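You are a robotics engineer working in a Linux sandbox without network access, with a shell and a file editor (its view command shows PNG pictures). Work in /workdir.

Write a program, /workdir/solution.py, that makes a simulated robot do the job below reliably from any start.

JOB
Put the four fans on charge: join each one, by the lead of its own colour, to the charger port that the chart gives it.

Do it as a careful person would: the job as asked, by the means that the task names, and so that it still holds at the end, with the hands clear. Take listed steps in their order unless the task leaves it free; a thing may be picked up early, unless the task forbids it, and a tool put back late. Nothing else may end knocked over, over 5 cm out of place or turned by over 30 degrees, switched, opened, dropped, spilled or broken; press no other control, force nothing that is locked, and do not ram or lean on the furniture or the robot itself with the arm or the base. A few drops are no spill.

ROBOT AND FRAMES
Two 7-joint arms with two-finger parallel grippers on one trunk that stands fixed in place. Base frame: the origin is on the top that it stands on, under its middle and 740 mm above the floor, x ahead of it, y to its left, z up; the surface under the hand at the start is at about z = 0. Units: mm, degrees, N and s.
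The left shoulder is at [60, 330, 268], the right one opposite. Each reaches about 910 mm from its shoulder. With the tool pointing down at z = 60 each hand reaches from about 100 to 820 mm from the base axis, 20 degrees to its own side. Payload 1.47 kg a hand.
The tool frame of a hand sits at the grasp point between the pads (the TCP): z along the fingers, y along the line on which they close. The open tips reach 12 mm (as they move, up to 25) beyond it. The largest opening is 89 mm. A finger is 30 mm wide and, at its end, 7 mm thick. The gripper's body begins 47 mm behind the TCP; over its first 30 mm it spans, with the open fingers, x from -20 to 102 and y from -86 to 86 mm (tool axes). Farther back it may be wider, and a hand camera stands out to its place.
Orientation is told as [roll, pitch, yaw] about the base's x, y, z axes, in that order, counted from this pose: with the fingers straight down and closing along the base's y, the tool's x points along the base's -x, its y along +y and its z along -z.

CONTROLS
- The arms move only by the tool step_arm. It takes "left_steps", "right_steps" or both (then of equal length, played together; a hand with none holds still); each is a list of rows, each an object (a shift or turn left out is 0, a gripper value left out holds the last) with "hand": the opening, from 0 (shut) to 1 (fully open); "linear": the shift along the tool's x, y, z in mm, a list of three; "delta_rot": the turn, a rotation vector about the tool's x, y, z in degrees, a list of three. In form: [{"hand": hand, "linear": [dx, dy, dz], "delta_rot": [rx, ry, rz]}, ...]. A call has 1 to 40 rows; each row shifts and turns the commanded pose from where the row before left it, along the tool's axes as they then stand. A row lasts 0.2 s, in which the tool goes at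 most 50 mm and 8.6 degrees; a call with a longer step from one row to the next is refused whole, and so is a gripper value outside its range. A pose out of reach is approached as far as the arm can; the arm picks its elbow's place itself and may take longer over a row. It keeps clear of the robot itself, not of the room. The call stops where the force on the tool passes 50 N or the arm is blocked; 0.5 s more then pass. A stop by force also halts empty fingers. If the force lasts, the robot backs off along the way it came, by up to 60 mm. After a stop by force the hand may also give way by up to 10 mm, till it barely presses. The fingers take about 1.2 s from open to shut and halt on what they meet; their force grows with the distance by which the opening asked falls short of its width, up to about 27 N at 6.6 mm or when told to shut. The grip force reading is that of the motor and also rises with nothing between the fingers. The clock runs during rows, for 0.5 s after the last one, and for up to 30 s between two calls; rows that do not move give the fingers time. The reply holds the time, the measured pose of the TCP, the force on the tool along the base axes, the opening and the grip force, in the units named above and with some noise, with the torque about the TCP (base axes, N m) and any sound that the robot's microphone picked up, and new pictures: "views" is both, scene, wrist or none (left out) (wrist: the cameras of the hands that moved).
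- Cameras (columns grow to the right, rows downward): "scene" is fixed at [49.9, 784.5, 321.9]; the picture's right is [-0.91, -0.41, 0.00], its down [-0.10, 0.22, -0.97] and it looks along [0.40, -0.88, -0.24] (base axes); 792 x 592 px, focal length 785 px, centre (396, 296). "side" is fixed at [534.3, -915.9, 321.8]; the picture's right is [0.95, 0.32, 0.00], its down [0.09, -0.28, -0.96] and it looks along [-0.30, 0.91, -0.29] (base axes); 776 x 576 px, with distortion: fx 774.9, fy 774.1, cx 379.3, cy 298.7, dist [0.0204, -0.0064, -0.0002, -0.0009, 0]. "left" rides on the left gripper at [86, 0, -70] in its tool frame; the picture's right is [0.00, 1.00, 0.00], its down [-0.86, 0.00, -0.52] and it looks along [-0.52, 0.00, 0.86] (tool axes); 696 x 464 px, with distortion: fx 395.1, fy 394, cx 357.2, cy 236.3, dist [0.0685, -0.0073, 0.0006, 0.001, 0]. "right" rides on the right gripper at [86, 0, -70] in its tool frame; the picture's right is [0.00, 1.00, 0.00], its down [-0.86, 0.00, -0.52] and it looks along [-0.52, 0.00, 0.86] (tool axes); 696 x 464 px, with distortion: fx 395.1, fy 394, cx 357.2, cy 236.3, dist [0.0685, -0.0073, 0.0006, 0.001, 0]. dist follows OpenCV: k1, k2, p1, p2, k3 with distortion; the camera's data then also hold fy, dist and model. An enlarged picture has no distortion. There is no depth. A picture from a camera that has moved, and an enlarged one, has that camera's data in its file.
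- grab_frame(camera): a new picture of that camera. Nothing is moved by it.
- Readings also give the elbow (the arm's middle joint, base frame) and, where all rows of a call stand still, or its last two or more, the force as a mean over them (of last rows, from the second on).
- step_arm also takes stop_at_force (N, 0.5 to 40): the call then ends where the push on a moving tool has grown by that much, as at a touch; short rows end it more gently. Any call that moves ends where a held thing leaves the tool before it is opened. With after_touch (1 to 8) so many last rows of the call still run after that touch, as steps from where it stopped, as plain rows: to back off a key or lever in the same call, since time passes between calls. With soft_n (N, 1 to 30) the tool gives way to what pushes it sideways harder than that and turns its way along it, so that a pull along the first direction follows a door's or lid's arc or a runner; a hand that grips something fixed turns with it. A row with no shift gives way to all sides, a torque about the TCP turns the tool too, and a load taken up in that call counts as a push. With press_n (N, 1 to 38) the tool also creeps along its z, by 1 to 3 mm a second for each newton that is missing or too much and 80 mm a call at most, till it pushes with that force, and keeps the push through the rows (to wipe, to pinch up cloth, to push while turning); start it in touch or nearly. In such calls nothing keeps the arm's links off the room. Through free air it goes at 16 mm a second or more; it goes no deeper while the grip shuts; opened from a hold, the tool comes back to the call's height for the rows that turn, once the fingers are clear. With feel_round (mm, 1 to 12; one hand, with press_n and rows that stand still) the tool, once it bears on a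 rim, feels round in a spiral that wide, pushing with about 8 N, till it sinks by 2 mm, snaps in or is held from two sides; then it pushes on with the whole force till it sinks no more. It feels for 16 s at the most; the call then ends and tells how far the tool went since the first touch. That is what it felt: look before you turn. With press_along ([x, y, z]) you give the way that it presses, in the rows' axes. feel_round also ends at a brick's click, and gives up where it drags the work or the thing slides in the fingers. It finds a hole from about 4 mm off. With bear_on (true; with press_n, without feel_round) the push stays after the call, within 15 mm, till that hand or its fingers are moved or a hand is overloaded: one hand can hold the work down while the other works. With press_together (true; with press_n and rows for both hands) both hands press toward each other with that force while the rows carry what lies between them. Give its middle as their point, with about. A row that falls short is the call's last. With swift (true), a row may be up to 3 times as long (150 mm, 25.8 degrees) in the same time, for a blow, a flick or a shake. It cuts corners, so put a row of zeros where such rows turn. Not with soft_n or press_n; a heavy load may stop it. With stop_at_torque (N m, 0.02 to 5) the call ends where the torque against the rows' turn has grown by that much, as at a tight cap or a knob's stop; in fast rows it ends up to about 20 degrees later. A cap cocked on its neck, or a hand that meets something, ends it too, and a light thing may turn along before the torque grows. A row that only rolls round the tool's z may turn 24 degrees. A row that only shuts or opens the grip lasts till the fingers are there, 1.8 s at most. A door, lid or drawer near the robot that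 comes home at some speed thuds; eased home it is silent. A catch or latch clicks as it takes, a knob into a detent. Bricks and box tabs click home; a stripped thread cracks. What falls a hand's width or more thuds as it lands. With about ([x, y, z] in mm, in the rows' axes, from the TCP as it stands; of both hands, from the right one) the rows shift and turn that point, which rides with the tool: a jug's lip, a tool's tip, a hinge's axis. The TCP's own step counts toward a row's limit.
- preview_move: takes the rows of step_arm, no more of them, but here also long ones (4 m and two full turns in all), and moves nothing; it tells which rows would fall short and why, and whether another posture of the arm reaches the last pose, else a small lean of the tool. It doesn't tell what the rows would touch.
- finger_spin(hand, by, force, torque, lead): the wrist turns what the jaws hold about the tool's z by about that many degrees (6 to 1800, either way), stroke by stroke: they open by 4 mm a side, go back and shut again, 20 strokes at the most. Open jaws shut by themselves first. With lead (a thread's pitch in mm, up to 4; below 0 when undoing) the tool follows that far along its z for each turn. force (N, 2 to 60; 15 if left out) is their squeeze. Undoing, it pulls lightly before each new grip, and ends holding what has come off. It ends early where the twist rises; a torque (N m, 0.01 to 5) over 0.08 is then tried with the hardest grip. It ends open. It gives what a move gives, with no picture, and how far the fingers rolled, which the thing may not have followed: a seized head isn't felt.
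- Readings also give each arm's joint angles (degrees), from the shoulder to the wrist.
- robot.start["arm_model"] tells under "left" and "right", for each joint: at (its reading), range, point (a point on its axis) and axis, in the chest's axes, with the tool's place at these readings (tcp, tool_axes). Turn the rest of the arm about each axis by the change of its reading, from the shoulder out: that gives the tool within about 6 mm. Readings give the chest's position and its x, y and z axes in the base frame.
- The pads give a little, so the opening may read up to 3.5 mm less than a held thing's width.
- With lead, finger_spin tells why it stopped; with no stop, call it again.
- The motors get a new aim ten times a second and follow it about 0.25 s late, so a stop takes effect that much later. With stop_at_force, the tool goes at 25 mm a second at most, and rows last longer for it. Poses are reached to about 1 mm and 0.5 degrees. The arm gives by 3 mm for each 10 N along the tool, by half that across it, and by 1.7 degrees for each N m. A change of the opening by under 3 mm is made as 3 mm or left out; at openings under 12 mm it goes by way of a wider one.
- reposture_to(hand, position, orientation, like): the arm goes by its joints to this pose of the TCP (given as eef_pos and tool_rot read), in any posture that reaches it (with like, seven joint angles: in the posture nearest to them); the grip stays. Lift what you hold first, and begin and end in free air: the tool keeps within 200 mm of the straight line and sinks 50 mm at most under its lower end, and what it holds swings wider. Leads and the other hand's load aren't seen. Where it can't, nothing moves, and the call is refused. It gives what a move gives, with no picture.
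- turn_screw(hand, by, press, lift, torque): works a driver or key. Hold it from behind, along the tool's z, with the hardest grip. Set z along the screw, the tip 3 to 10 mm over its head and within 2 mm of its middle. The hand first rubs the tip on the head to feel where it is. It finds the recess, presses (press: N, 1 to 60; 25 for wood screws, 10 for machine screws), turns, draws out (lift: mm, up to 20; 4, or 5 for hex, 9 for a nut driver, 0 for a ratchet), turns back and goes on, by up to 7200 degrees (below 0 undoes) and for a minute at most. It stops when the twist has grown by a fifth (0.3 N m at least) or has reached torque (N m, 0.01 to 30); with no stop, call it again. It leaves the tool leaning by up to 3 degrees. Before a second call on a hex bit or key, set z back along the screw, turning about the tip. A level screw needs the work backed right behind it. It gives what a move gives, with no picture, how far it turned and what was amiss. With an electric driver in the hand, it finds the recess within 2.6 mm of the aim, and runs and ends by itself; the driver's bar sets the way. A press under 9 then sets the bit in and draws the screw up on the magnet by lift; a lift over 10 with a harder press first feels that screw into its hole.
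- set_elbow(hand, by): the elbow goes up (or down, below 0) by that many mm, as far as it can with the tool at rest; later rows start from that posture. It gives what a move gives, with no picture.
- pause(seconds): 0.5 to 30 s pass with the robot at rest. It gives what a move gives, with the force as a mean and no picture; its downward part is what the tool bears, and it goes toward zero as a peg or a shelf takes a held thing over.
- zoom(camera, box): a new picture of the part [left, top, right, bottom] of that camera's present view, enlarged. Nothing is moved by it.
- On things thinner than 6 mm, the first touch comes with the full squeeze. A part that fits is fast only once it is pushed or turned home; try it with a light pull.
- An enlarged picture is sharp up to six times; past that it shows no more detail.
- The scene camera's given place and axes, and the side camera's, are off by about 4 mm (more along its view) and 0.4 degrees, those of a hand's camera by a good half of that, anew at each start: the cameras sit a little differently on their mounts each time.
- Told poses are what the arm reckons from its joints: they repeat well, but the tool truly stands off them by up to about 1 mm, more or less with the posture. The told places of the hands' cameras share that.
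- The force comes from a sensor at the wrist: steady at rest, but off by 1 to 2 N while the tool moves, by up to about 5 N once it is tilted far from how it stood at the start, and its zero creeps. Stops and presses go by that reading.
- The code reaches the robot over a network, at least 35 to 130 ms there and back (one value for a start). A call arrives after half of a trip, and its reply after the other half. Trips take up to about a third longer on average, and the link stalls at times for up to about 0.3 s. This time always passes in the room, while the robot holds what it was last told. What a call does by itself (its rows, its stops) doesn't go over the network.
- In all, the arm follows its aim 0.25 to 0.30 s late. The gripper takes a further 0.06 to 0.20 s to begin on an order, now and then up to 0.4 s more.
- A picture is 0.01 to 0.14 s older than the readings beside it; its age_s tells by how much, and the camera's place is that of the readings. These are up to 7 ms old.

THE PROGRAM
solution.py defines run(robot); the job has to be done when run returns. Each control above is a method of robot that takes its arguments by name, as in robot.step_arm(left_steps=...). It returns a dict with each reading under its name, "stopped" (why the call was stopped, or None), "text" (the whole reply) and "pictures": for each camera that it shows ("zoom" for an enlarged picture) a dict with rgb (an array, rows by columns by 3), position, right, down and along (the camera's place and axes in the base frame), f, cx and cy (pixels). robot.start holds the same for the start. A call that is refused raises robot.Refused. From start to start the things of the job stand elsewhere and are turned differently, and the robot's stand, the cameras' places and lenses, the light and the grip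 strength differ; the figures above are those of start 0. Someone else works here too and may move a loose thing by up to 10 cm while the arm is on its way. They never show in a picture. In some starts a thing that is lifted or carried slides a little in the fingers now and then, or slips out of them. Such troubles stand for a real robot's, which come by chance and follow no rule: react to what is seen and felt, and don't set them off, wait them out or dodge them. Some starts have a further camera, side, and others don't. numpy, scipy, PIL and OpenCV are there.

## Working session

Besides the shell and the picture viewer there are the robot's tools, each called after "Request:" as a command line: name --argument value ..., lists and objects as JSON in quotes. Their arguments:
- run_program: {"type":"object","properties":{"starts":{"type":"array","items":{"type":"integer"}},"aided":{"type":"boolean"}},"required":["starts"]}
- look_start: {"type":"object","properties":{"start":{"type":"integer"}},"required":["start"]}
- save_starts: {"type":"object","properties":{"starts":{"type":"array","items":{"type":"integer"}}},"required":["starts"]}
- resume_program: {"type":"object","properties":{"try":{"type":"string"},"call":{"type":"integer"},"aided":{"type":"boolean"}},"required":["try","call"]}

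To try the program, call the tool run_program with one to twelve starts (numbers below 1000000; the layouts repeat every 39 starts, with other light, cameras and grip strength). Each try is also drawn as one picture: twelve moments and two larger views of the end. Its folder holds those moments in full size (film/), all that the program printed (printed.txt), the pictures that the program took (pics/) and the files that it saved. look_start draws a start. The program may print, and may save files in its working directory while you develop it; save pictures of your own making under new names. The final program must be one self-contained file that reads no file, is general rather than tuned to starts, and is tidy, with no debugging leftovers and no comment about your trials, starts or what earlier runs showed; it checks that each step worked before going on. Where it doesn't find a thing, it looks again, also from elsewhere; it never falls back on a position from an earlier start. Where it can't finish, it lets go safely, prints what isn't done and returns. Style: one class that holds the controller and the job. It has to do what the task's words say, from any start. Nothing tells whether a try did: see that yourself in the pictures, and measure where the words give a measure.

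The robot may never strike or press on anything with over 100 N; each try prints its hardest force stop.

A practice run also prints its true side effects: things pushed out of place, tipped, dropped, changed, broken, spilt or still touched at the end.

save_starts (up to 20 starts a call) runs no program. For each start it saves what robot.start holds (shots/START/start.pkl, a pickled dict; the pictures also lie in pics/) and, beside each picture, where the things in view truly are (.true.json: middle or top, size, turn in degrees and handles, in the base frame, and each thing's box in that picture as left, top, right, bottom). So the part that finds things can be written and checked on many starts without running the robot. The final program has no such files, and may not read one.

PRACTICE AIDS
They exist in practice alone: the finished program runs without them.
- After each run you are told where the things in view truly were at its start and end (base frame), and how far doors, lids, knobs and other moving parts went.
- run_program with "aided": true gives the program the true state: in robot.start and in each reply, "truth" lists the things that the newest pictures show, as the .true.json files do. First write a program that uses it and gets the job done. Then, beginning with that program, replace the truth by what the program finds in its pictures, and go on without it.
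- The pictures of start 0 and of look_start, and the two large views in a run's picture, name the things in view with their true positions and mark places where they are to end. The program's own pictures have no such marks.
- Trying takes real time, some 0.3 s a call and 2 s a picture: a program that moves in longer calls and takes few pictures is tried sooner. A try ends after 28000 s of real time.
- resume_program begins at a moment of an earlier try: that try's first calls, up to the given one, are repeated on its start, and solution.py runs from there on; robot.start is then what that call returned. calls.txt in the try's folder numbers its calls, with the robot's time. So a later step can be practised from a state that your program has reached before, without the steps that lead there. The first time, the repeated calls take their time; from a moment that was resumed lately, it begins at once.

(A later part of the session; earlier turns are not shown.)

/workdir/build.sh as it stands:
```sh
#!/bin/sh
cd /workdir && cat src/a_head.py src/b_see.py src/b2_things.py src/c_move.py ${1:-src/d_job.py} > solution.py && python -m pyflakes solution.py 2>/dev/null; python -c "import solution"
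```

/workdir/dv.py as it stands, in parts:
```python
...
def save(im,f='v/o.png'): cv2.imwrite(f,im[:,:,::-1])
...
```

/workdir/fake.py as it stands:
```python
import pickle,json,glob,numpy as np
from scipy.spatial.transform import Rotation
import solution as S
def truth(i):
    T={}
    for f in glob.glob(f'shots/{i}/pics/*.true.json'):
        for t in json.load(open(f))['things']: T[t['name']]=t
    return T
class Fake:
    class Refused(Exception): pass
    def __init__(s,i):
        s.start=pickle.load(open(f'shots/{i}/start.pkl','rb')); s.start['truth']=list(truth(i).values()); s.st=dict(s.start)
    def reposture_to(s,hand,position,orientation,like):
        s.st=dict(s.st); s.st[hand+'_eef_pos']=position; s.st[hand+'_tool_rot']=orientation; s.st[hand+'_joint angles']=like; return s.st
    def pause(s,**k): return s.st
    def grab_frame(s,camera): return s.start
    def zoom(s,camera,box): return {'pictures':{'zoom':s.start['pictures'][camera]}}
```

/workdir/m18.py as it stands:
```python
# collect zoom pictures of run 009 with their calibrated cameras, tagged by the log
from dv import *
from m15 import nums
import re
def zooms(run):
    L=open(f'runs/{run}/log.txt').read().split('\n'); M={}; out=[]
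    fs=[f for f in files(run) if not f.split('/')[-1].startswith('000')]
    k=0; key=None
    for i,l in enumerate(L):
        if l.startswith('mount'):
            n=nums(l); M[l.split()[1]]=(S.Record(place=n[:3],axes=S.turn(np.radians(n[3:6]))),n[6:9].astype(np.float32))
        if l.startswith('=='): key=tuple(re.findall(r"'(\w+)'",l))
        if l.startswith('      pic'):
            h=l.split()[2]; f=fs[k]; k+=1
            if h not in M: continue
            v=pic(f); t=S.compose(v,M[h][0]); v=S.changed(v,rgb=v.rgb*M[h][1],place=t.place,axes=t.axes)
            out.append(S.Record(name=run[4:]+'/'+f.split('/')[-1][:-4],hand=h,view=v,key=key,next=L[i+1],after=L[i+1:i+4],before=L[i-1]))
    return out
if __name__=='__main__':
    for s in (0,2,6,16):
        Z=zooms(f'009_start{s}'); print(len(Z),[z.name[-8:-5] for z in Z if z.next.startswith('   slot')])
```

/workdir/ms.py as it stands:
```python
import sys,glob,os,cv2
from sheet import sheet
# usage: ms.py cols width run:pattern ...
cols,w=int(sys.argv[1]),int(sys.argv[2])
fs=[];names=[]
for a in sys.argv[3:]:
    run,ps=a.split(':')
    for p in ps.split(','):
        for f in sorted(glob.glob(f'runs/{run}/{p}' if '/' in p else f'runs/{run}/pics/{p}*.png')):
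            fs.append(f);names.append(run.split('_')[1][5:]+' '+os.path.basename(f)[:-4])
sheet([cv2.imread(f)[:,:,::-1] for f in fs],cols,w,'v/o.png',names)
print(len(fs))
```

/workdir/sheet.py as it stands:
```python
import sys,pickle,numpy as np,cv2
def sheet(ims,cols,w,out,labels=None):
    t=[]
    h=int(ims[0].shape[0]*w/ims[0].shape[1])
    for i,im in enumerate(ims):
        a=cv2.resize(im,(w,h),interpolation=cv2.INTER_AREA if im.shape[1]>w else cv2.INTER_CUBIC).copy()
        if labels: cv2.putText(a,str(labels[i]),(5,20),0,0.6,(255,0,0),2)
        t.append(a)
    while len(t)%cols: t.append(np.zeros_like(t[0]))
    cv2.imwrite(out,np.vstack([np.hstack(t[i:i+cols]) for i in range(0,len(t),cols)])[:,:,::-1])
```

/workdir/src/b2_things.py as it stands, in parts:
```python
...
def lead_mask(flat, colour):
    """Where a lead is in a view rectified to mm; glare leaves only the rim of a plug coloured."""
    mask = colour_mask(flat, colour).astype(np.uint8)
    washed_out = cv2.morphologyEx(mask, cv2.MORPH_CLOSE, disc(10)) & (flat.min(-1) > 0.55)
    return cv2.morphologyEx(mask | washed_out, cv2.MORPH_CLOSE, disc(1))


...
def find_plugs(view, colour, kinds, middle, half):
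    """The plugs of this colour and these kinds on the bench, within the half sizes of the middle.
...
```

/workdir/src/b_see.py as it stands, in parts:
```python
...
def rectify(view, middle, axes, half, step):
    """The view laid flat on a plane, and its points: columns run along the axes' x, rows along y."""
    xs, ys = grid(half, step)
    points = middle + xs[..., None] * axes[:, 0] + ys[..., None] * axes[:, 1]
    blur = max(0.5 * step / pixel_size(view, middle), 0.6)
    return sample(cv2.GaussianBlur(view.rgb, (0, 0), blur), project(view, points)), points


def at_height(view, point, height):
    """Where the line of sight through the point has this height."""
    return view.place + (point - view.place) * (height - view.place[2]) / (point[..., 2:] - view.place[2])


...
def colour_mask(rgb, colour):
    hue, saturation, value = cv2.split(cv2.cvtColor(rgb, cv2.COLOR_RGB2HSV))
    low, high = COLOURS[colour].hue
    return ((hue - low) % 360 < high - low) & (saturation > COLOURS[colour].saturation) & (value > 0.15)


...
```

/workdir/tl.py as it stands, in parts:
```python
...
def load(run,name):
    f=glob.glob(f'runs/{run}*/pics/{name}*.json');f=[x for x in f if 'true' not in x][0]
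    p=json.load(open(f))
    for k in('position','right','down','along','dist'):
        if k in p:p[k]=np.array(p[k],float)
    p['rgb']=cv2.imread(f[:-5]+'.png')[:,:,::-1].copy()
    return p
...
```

View /workdir/start0/pics/000_scene.png

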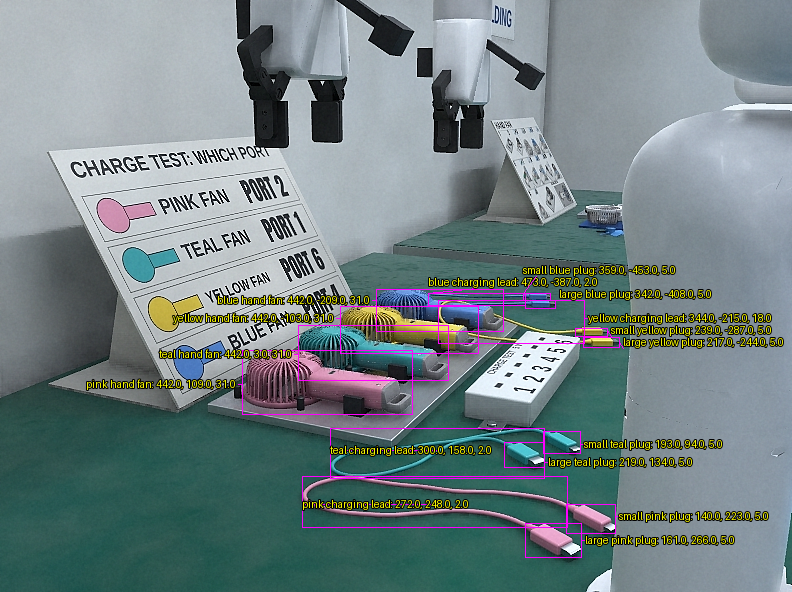

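```bash
cd /workdir; cat dv.py; cat > m20.py <<'EOF'
from m18 import *
import time
def mid_of(v,z=4):
    h,w=v.rgb.shape[:2]
    d=v.axes@np.append((np.array([w/2,h/2])-v.centre)/v.focal,1)
    return S.at_height(v,v.place+d,z)
if __name__=='__main__':
  for s in (0,2,6,16):
    for z in zooms(f'009_start{s}'):
        if 'zoom' not in z.name or not z.before.startswith('      at') or z.next.startswith('   slot'): continue
        c,kind=z.key; mid=mid_of(z.view); t=time.time()
        P=S.find_plugs(z.view,c,[kind]+[k for k in S.PLUGS if k!=kind],mid,(50,50))
        print(z.name,z.key,z.next[9:45] if 'close' in z.next else '-','|',*[(p.kind,p.flat,p.place.round(1).tolist(),p.all.round(2).tolist()) for p in P],round(time.time()-t,1))
EOF
./build.sh; python m20.py
```

```text
import glob,json,cv2,numpy as np,pickle
import solution as S
from fake import truth
from sheet import sheet
def pic(f):
    p=json.load(open(f[:-4]+'.json')); p['rgb']=cv2.imread(f)[:,:,::-1].copy(); return S.as_view(p)
def files(run,pat=''): return [f for f in sorted(glob.glob(f'runs/{run}/pics/*.png')) if pat in f.split('/')[-1]]
def save(im,f='v/o.png'): cv2.imwrite(f,im[:,:,::-1])
np.set_printoptions(precision=2,suppress=True,linewidth=170)
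from fake import Fake
def calibrated(run,s):
    """list of (file, hand, view) with white balance and finger calibration"""
    j=S.FanCharging(Fake(s)); out=[]; M={}
    for h in S.HANDS:
        ims=[j.lens[h].rgb]+[pic(f).rgb for f in files(run,h)[1:2]]
        a=np.radians(31.146); nom=S.changed(j.lens[h],rgb=np.max(ims,0),place=np.array([86.,0,-70]),axes=S.frame([0,1,0],[-np.sin(a),0,np.cos(a)]))
        L=S.fitted_lens(nom); M[h]=((L.place-nom.place)@nom.axes,nom.axes.T@L.axes,S.white_balance(ims))
    h='left'
    for f in files(run):
        n=f.split('/')[-1]
        if n.startswith('000'): continue
        if 'left' in n: h='left'
        if 'right' in n: h='right'
        v=pic(f); sh,R,g=M[h]
        out.append((n[:-4],h,S.changed(v,rgb=v.rgb*g,place=v.place+v.axes@sh,axes=v.axes@R)))
    return out
start0/038_zoom ('yellow', 'large') large True [ 203.45 -250.36    4.5 ] | ('large', True, [203.4, -250.4, 4.5], [1.0, 0.58, 0.47]) 0.4
start0/078_zoom ('teal', 'large') large True [206.66 143.6    4.48] 14 | ('large', True, [206.7, 143.6, 4.5], [1.0, 0.59, 0.44]) 1.1
start0/117_zoom ('pink', 'large') large True [147.88 273.84   4.54] 15 | ('large', True, [147.9, 273.8, 4.5], [1.0, 0.56, 0.45]) 0.6
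start0/155_zoom ('blue', 'large') large True [ 328.22 -412.63    4.52] | ('large', True, [328.2, -412.6, 4.5], [1.0, 0.58, 0.41]) 1.9
start0/193_zoom ('blue', 'small') small True [ 331.7  -337.06    4.51] | ('small', True, [331.7, -337.0, 4.5], [1.0, 0.55, 0.6]) 0.3
start0/245_zoom ('pink', 'small') large False [123.34 224.71   8.47] 1 | ('small', False, [122.9, 225.3, 6.5], [0.5, 0.47, 1.0]) 0.4
start0/265_zoom ('pink', 'small') large False [123.21 224.8    8.46] 1 | ('small', False, [122.8, 225.3, 6.5], [0.5, 0.47, 1.0]) 0.4
start0/276_zoom ('yellow', 'small') small True [ 226.07 -296.5     4.49] | ('small', True, [226.1, -296.5, 4.5], [1.0, 0.53, 0.57]) 0.5
start0/335_zoom ('yellow', 'small') small True [ 261.16 -286.58    4.49] | ('small', True, [261.1, -286.6, 4.5], [1.0, 0.23, 0.36]) 0.7
start2/037_zoom ('yellow', 'large') large True [ 111.11 -135.82    4.53] | ('large', True, [111.1, -135.8, 4.5], [1.0, 0.53, 0.57]) 0.4
start2/378_zoom ('pink', 'large') - | ('large', True, [138.3, 411.2, 4.6], [1.0, 0.56, 0.45]) 0.4
start2/390_zoom ('pink', 'large') - | ('large', True, [138.3, 411.0, 4.6], [1.0, 0.56, 0.45]) 0.4
start2/403_zoom ('blue', 'large') large True [ 349.34 -235.75    4.52] | ('large', True, [349.3, -235.8, 4.5], [1.0, 0.58, 0.49]) 0.5
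start2/441_zoom ('blue', 'small') small True [ 349.7  -267.96    4.52] | ('small', True, [349.7, -268.0, 4.5], [1.0, 0.54, 0.6]) 0.4
start2/478_zoom ('blue', 'small') small True [ 362.34 -232.24    4.55] | ('small', True, [362.3, -232.2, 4.6], [0.97, 0.54, 0.46]) 0.4
start2/520_zoom ('pink', 'small') - | ('small', True, [156.6, 366.4, 4.6], [1.0, 0.54, 0.43]) 0.5
start2/532_zoom ('pink', 'small') - | ('small', True, [156.4, 366.5, 4.6], [1.0, 0.54, 0.37]) 0.4
start2/542_zoom ('yellow', 'small') small True [ 139.   -174.81    4.5 ] | ('small', True, [139.0, -174.8, 4.5], [1.0, 0.53, 0.64]) 0.4
start2/610_zoom ('teal', 'small') small True [161.45 221.25   4.47] -1 | ('small', True, [161.4, 221.2, 4.5], [1.0, 0.53, 0.64]) 0.6
start6/032_zoom ('yellow', 'large') large True [ 177.08 -236.88    4.5 ] | ('large', True, [177.1, -236.9, 4.5], [1.0, 0.58, 0.31]) 0.6
start6/081_zoom ('teal', 'large') large True [239.97 341.24   4.46] 17 | ('large', True, [240.0, 341.2, 4.5], [1.0, 0.58, 0.57]) 0.9
start6/128_zoom ('pink', 'large') - | 0.0
start6/144_zoom ('pink', 'large') - | 0.0
start6/254_zoom ('blue', 'small') small True [ 195.4  -363.1     4.52] | ('small', True, [195.4, -363.1, 4.5], [1.0, 0.53, 0.52]) 0.9
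start6/267_zoom ('blue', 'small') small True [ 195.42 -363.14    4.51] | ('small', True, [195.4, -363.2, 4.5], [1.0, 0.53, 0.53]) 1.6
start6/292_zoom ('pink', 'small') - | ('small', True, [190.1, 437.1, 4.5], [1.0, 0.53, 0.65]) 0.4
start6/302_zoom ('pink', 'small') - | ('small', True, [190.2, 437.2, 4.5], [1.0, 0.53, 0.57]) 0.4
start6/314_zoom ('yellow', 'small') small True [ 158.72 -304.54    4.48] | ('small', True, [158.7, -304.6, 4.5], [1.0, 0.53, 0.52]) 0.5
start6/351_zoom ('teal', 'small') small True [237.05 294.79   4.48] 11 | ('small', True, [237.1, 294.8, 4.5], [1.0, 0.55, 0.34]) 0.8
start16/073_zoom ('yellow', 'large') large True [ -49.18 -190.47    4.51] | ('large', True, [-49.2, -190.5, 4.5], [1.0, 0.55, 0.46]) 0.3
start16/114_zoom ('teal', 'large') large True [159.15 291.98   4.51] 14 | ('large', True, [159.1, 292.0, 4.5], [1.0, 0.58, 0.49]) 0.6
start16/174_zoom ('pink', 'large') - | 1.8
start16/184_zoom ('pink', 'large') - | ('large', True, [210.6, 400.7, 4.6], [1.0, 0.57, 0.45]) 1.1
start16/196_zoom ('blue', 'large') - | ('large', True, [222.8, -404.2, 4.5], [1.0, 0.58, 0.46]) 0.6
start16/207_zoom ('blue', 'large') - | ('large', True, [222.7, -404.3, 4.5], [1.0, 0.58, 0.33]) 0.7
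start16/217_zoom ('blue', 'small') small False [ 228.47 -488.08    6.5  | ('small', False, [198.4, -471.7, 6.5], [0.34, 0.32, 0.8]) ('small', True, [204.1, -448.3, 4.5], [1.0, 0.53, 0.53]) 1.3
start16/226_zoom ('blue', 'small') small False [ 224.94 -487.87    6.49 | ('small', False, [225.3, -488.1, 6.5], [0.26, 0.17, 0.69]) ('small', True, [203.7, -448.5, 4.5], [1.0, 0.53, 0.57]) 1.5
start16/239_zoom ('pink', 'small') - | ('small', True, [187.7, 358.2, 4.6], [1.0, 0.25, 0.65]) 0.5
start16/248_zoom ('pink', 'small') - | ('small', True, [187.7, 358.6, 4.6], [1.0, 0.27, 0.65]) 0.5
start16/267_zoom ('teal', 'small') large False [341.32 367.29   8.5 ] - | ('small', False, [342.1, 367.9, 6.5], [0.41, 0.34, 0.59]) 0.5
start16/278_zoom ('teal', 'small') - | 0.0
```

```bash
cd /workdir; python ms.py 4 480 009_start6:128,144,292 009_start16:174,184,217,267,278
```

```text
8
```

View /workdir/v/o.png

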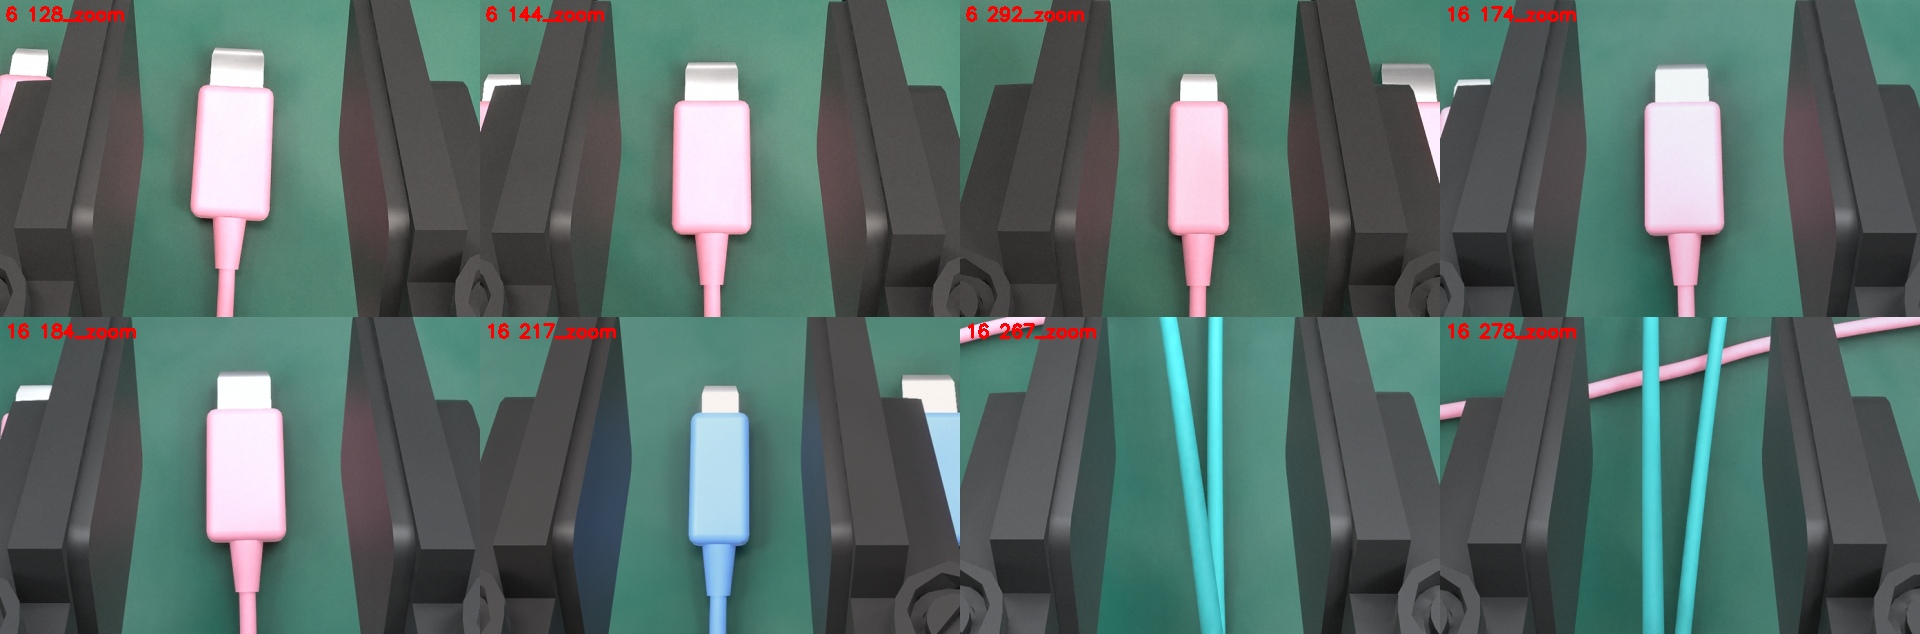

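```bash
cd /workdir; cat > t1.py <<'EOF'
from m20 import *
ims=[]
for s,ns in ((6,('128','144')),(16,('174','217','267'))):
    for z in zooms(f'009_start{s}'):
        if z.name.split('/')[1][:3] in ns and 'zoom' in z.name:
            mid=mid_of(z.view); flat,pts=S.rectify(z.view,np.append(mid[:2],6.75),np.eye(3),(50,50),1.0)
            hsv=cv2.cvtColor(flat,cv2.COLOR_RGB2HSV); print(z.name,hsv[50,50],hsv[46,50],hsv[54,50],flat[50,50])
            m=S.lead_mask(flat,z.key[0]); c=S.colour_mask(flat,z.key[0])
            ims.append(np.hstack([(np.clip(flat,0,1)*255).astype(np.uint8),np.dstack([m*255,c*255,c*255]).astype(np.uint8)]))
save(cv2.resize(np.vstack(ims),None,fx=2,fy=2,interpolation=cv2.INTER_NEAREST))
EOF
python t1.py; grep "seen" runs/009_start16/log.txt | awk '{print $2,$3,$4,$5,$6,$(NF-3),$(NF-2),$(NF-1),$NF}' | head -50
```

```text
start6/128_zoom [252.88   0.09   1.04] [250.38   0.08   1.04] [257.16   0.09   1.04] [0.97 0.95 1.04]
start6/144_zoom [257.52   0.1    1.04] [259.5    0.1    1.04] [261.77   0.11   1.04] [0.97 0.94 1.04]
start16/174_zoom [268.05   0.08   0.99] [270.72   0.09   0.99] [264.03   0.07   0.99] [0.94 0.91 0.99]
start16/217_zoom [202.84   0.28   0.98] [202.84   0.28   0.98] [202.91   0.29   0.98] [0.7  0.87 0.98]
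start16/267_zoom [181.96   0.62   0.6 ] [184.09   0.61   0.89] [183.68   0.63   0.9 ] [0.23 0.59 0.6 ]
blue small [ 203.77 -447.82 157.38 [0.54 1. ]
blue large [ 222.45 -403.77 4.47] 156.84 [0.97 0.62]
yellow small [ -22.19 -229.45 4.48] -144.35 [0.55 0.97]
yellow large [ -50.27 -190.28 -144.63 [0.92 0.5 ]
blue small [ 204.95 -447.25 ] 156.85 [0.42 0.88]
blue large [ 223.73 -403.38 4.48] 156.57 [0.84 0.52]
pink small [187.35 357.22 4.5 ] 150.73 [0.56 0.96]
pink large [210.13 399.35 4.52] 4.52] 151.76 [1. 0.56]
teal small [128.42 252.19 4.48] 4.48] 143.39 [0.55 0.82]
teal large [158.56 290.29 4.47] 4.47] 141.81 [0.87 0.56]
pink small [187.22 356.79 4.52] 4.52] 153.21 [0.58 0.89]
pink large [210.18 399.42 4.52] 4.52] 152.04 [1. 0.59]
teal small [123.68 240.67 4.49] 4.49] -174.85 [0.49 0.54]
pink small [186.64 358.95 4.51] 4.51] 150.32 [0.44 0.91]
pink large [209.19 400.69 4.51] 4.51] 152.06 [0.8 0.55]
teal small [130.96 243.47 4.49] 4.49] -173.69 [0.47 0.52]
pink small [187.26 358.49 4.51] 151.77 [0.58 1. ]
pink large [210. 400.82 4.52] 4.52] 151.61 [1. 0.59]
pink small [188.12 356.13 4.51] 4.51] 151.93 [0.59 0.97]
pink large [211.2 398.28 4.52] 4.52] 152.02 [1. 0.59]
teal small [187.59 249.14 4.49] 4.49] 135.97 [0.47 0.51]
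blue small [ 203.5 -447.93 4.49] 157.15 [0.56 0.99]
blue large [ 222.2 -403.74 4.48] 156.8 [1. 0.59]
yellow small [ -21.71 -231.03 4.48] -130.9 [0.56 0.97]
blue small [ 204.91 -447.53 ] 157.07 [0.42 0.88]
blue large [ 223.68 -403.59 4.48] 156.53 [0.84 0.54]
blue small [ 203.7 -447.54 156.68 [0.53 1. ]
blue large [ 222.64 -403.24 4.51] 156.75 [1. 0.64]
blue large [ 223.28 -402.51 4.49] 157.08 [1. 0.64]
pink small [186.74 358.25 4.52] 151.15 [0.58 1. ]
pink large [209.65 400.87 4.52] 4.52] 150.34 [0.91 0.57]
teal small [207.73 250.65 4.49] 4.49] -131.41 [0.48 0.53]
pink small [187.98 356.66 4.51] 150.81 [0.56 1. ]
pink large [210.85 399.18 4.52] 4.52] 150.69 [0.97 0.58]
teal small [251.22 331.05 4.5 ] 137.48 [0.27 0.67]
blue small [ 203.65 -447.62 156.88 [0.56 1. ]
blue large [ 222.45 -403.29 4.51] 156.6 [1. 0.58]
yellow small [ -21.95 -229.8 4.51] -130.53 [0.4 0.71]
blue small [ 204.06 -448.53 156.65 [0.54 1. ]
blue large [ 222.88 -404.26 4.51] 156.76 [1. 0.58]
blue small [ 204.06 -448.06 156.88 [0.41 1. ]
blue large [ 222.82 -403.91 4.51] 157.23 [1. 0.59]
blue small [ 204.1 -448.57 156.82 [0.53 1. ]
blue large [ 222.87 -404.28 ] 156.92 [1. 0.58]
pink small [186.98 358.36 4.52] 4.52] 149.36 [0.57 0.77]
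pink large [209.18 399.61 4.52] 4.52] 153.38 [0.7 0.58]
teal small [248.22 334.38 4.48] 139.56 [0.56 0.9 ]
teal small [327.75 369.68 4.5 ] 44.59 [0.44 0.52]
teal small [382.99 413.61 4.5 ] -137.66 [0.36 0.55]
pink small [187.46 357.4 4.52] 150.75 [0.49 1. ]
```

```bash
cd /workdir; python -c "
import json;t=json.load(open('shots/0/pics/000_scene.true.json'));print(type(t));
L=t if isinstance(t,list) else t.get('things',t)
for x in L[:16]: print(x)
" | cut -c1-260; cat fake.py; cat m14.py; tail -30 runs/009_start2/calls.txt | cut -c1-150; grep -n "left the tool" -r runs/009_start2/log.txt | head -3; ls runs/009_start2
```

```text
<class 'dict'>
{'name': 'pink charging lead', 'centre': [272.0, 248.0, 2.0], 'corners': [[362.0, 257.0, 2.0], [353.0, 291.0, 2.0], [180.0, 256.0, 5.0], [158.0, 214.0, 5.0]], 'top_z': 5.0, 'box': [302, 476, 567, 527]}
{'name': 'large pink plug', 'centre': [161.0, 266.0, 5.0], 'size': [17.0, 9.0, 47.0], 'yaw': -117.0, 'tilt': 90, 'foot_top_z': [0.0, 9.0], 'box': [525, 523, 581, 557]}
{'name': 'small pink plug', 'centre': [140.0, 223.0, 5.0], 'size': [13.0, 9.0, 44.0], 'yaw': -117.0, 'tilt': 90, 'foot_top_z': [0.0, 9.0], 'box': [566, 504, 615, 533]}
{'name': 'teal charging lead', 'centre': [300.0, 158.0, 2.0], 'corners': [[371.0, 212.0, 2.0], [350.0, 236.0, 2.0], [210.0, 83.0, 5.0], [225.0, 76.0, 4.0]], 'top_z': 5.0, 'box': [330, 428, 544, 478]}
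{'name': 'large teal plug', 'centre': [219.0, 134.0, 5.0], 'size': [17.0, 9.0, 47.0], 'yaw': -124.0, 'tilt': 90, 'foot_top_z': [0.0, 9.0], 'box': [504, 442, 544, 467]}
{'name': 'small teal plug', 'centre': [193.0, 94.0, 5.0], 'size': [13.0, 9.0, 44.0], 'yaw': -124.0, 'tilt': 90, 'foot_top_z': [0.0, 9.0], 'box': [543, 431, 580, 453]}
{'name': 'yellow charging lead', 'centre': [344.0, -215.0, 18.0], 'corners': [[424.0, -210.0, 45.0], [406.0, -160.0, 26.0], [236.0, -235.0, 5.0], [257.0, -278.0, 5.0]], 'top_z': 45.0, 'box': [438, 300, 584, 343]}
{'name': 'large yellow plug', 'centre': [217.0, -244.0, 5.0], 'size': [17.0, 9.0, 47.0], 'yaw': -64.0, 'tilt': 90, 'foot_top_z': [0.0, 9.0], 'box': [583, 337, 619, 347]}
{'name': 'small yellow plug', 'centre': [239.0, -287.0, 5.0], 'size': [13.0, 9.0, 44.0], 'yaw': -64.0, 'tilt': 90, 'foot_top_z': [0.0, 9.0], 'box': [575, 328, 607, 336]}
{'name': 'blue charging lead', 'centre': [473.0, -387.0, 2.0], 'corners': [[562.0, -381.0, 2.0], [553.0, -342.0, 2.0], [362.0, -401.0, 5.0], [378.0, -446.0, 5.0]], 'top_z': 5.0, 'box': [428, 293, 525, 305]}
{'name': 'large blue plug', 'centre': [342.0, -408.0, 5.0], 'size': [17.0, 9.0, 47.0], 'yaw': -71.0, 'tilt': 90, 'foot_top_z': [0.0, 9.0], 'box': [525, 300, 555, 308]}
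{'name': 'small blue plug', 'centre': [359.0, -453.0, 5.0], 'size': [13.0, 9.0, 44.0], 'yaw': -71.0, 'tilt': 90, 'foot_top_z': [0.0, 9.0], 'box': [523, 293, 550, 300]}
{'name': 'blue hand fan', 'centre': [442.0, -209.0, 31.0], 'size': [92.0, 189.0, 42.0], 'yaw': -90.0, 'tilt': 0, 'foot_top_z': [10.0, 52.0], 'handles': [[405.0, -209.0, 29.0]], 'box': [376, 289, 503, 331]}
{'name': 'yellow hand fan', 'centre': [442.0, -103.0, 31.0], 'size': [92.0, 189.0, 42.0], 'yaw': -90.0, 'tilt': 0, 'foot_top_z': [10.0, 52.0], 'handles': [[405.0, -103.0, 29.0]], 'box': [340, 306, 478, 353]}
{'name': 'pink hand fan', 'centre': [442.0, 109.0, 31.0], 'size': [92.0, 189.0, 42.0], 'yaw': -90.0, 'tilt': 0, 'foot_top_z': [10.0, 52.0], 'handles': [[405.0, 109.0, 29.0]], 'box': [242, 350, 412, 414]}
{'name': 'teal hand fan', 'centre': [442.0, 3.0, 31.0], 'size': [92.0, 189.0, 42.0], 'yaw': -90.0, 'tilt': 0, 'foot_top_z': [10.0, 52.0], 'handles': [[405.0, 3.0, 29.0]], 'box': [298, 325, 448, 380]}
import pickle,json,glob,numpy as np
from scipy.spatial.transform import Rotation
import solution as S
def truth(i):
    T={}
    for f in glob.glob(f'shots/{i}/pics/*.true.json'):
        for t in json.load(open(f))['things']: T[t['name']]=t
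    return T
class Fake:
    class Refused(Exception): pass
    def __init__(s,i):
        s.start=pickle.load(open(f'shots/{i}/start.pkl','rb')); s.start['truth']=list(truth(i).values()); s.st=dict(s.start)
    def reposture_to(s,hand,position,orientation,like):
        s.st=dict(s.st); s.st[hand+'_eef_pos']=position; s.st[hand+'_tool_rot']=orientation; s.st[hand+'_joint angles']=like; return s.st
    def pause(s,**k): return s.st
    def grab_frame(s,camera): return s.start
    def zoom(s,camera,box): return {'pictures':{'zoom':s.start['pictures'][camera]}}
from dv import *
import time,os
def world(s):
    j=S.FanCharging(Fake(s)); T=truth(s)
    k,f=[(k,T[f'{c} hand fan']['centre']) for k,c in enumerate(S.COLOURS) if f'{c} hand fan' in T][0]; x0,yc=f[0]-10,f[1]-159+106*k
    R=S.Record
    fans={c:R(kind='small',colour=c,place=np.array([x0,yc+159-106*k,42.2]),axes=np.eye(3)) for k,c in enumerate(S.COLOURS)}
    ports=[R(kind='large',place=np.array([x0-160,yc+90-36*k,30.]),axes=np.eye(3)) for k in range(6)]
    for c,n in zip(S.COLOURS,(2,1,6,4)): j.sockets[c,'small']=fans[c]; j.sockets[c,'large']=S.changed(ports[n-1],colour=c)
    j.furniture=S.furniture_solids(fans.values(),ports,R(foot=np.array([x0+131,yc,0.]),heading=0.))
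    P={}
    for c in S.COLOURS:
        for kind in S.PLUGS:
            t=T.get(f'{kind} {c} plug')
            if t:
                ax=S.upright(np.radians(t['yaw']-90)); P[c,kind]=R(kind=kind,colour=c,flat=True,axes=ax,place=np.array(t['centre'][:2]+[4.5])+ax[:,0]*15)
    return j,P,x0,yc
if __name__=='__main__':
  S.log=lambda *a:None
  for s in range(29):
    j,P,x0,yc=world(s); o=''; t=time.time()
    for key in [('teal','large'),('yellow','large'),('pink','large'),('blue','large'),('pink','small'),('blue','small'),('teal','small'),('yellow','small')]:
        if key in P:
            pl=next(j.pick_plans(P[key],j.sockets[key]),None)
            if pl:
                ways=''
                for w in (1,-1):
                    g=S.raised(S.compose(S.seated_in(j.sockets[key],w),S.grip_at(pl[1])),95); q,c=j.postures(pl[0],g,17,95,True); ways+=f'{c.min():.1f}/' if len(q) else '-/'
                o+=f' {pl[0][0]}{np.degrees(pl[1]):.0f} {ways}'
            else: o+=f' NONE{key}{P[key].place[:2].round()}'
        j.seated.add(key)
    print(s,x0,yc,o,round(time.time()-t),flush=True)
478 854.8 s reposture_to
479 856.2 s reposture_to
480 857.3 s pause
481 857.4 s zoom
482 859.0 s step_arm
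483 860.1 s step_arm
484 862.5 s step_arm
485 863.4 s step_arm
486 864.6 s step_arm
487 864.7 s zoom
488 866.6 s step_arm
489 866.7 s zoom
490 868.8 s reposture_to
491 870.1 s reposture_to
492 872.3 s reposture_to
493 873.6 s step_arm
494 873.7 s zoom
495 875.3 s step_arm
496 875.4 s zoom
497 875.6 s zoom
498 876.9 s step_arm
499 878.0 s step_arm
500 882.8 s step_arm
501 883.6 s step_arm
502 884.7 s step_arm
503 885.8 s step_arm
504 887.4 s step_arm
505 887.5 s grab_frame
506 889.6 s reposture_to
507 891.0 s reposture_to
450:      # 332 reposture_to ['heard: thud'] stopped (right hand): the held thing left the tool; the commanded pose is now the measured one
calls.txt
film
film.png
log.txt
pics
printed.txt
solution.py
```

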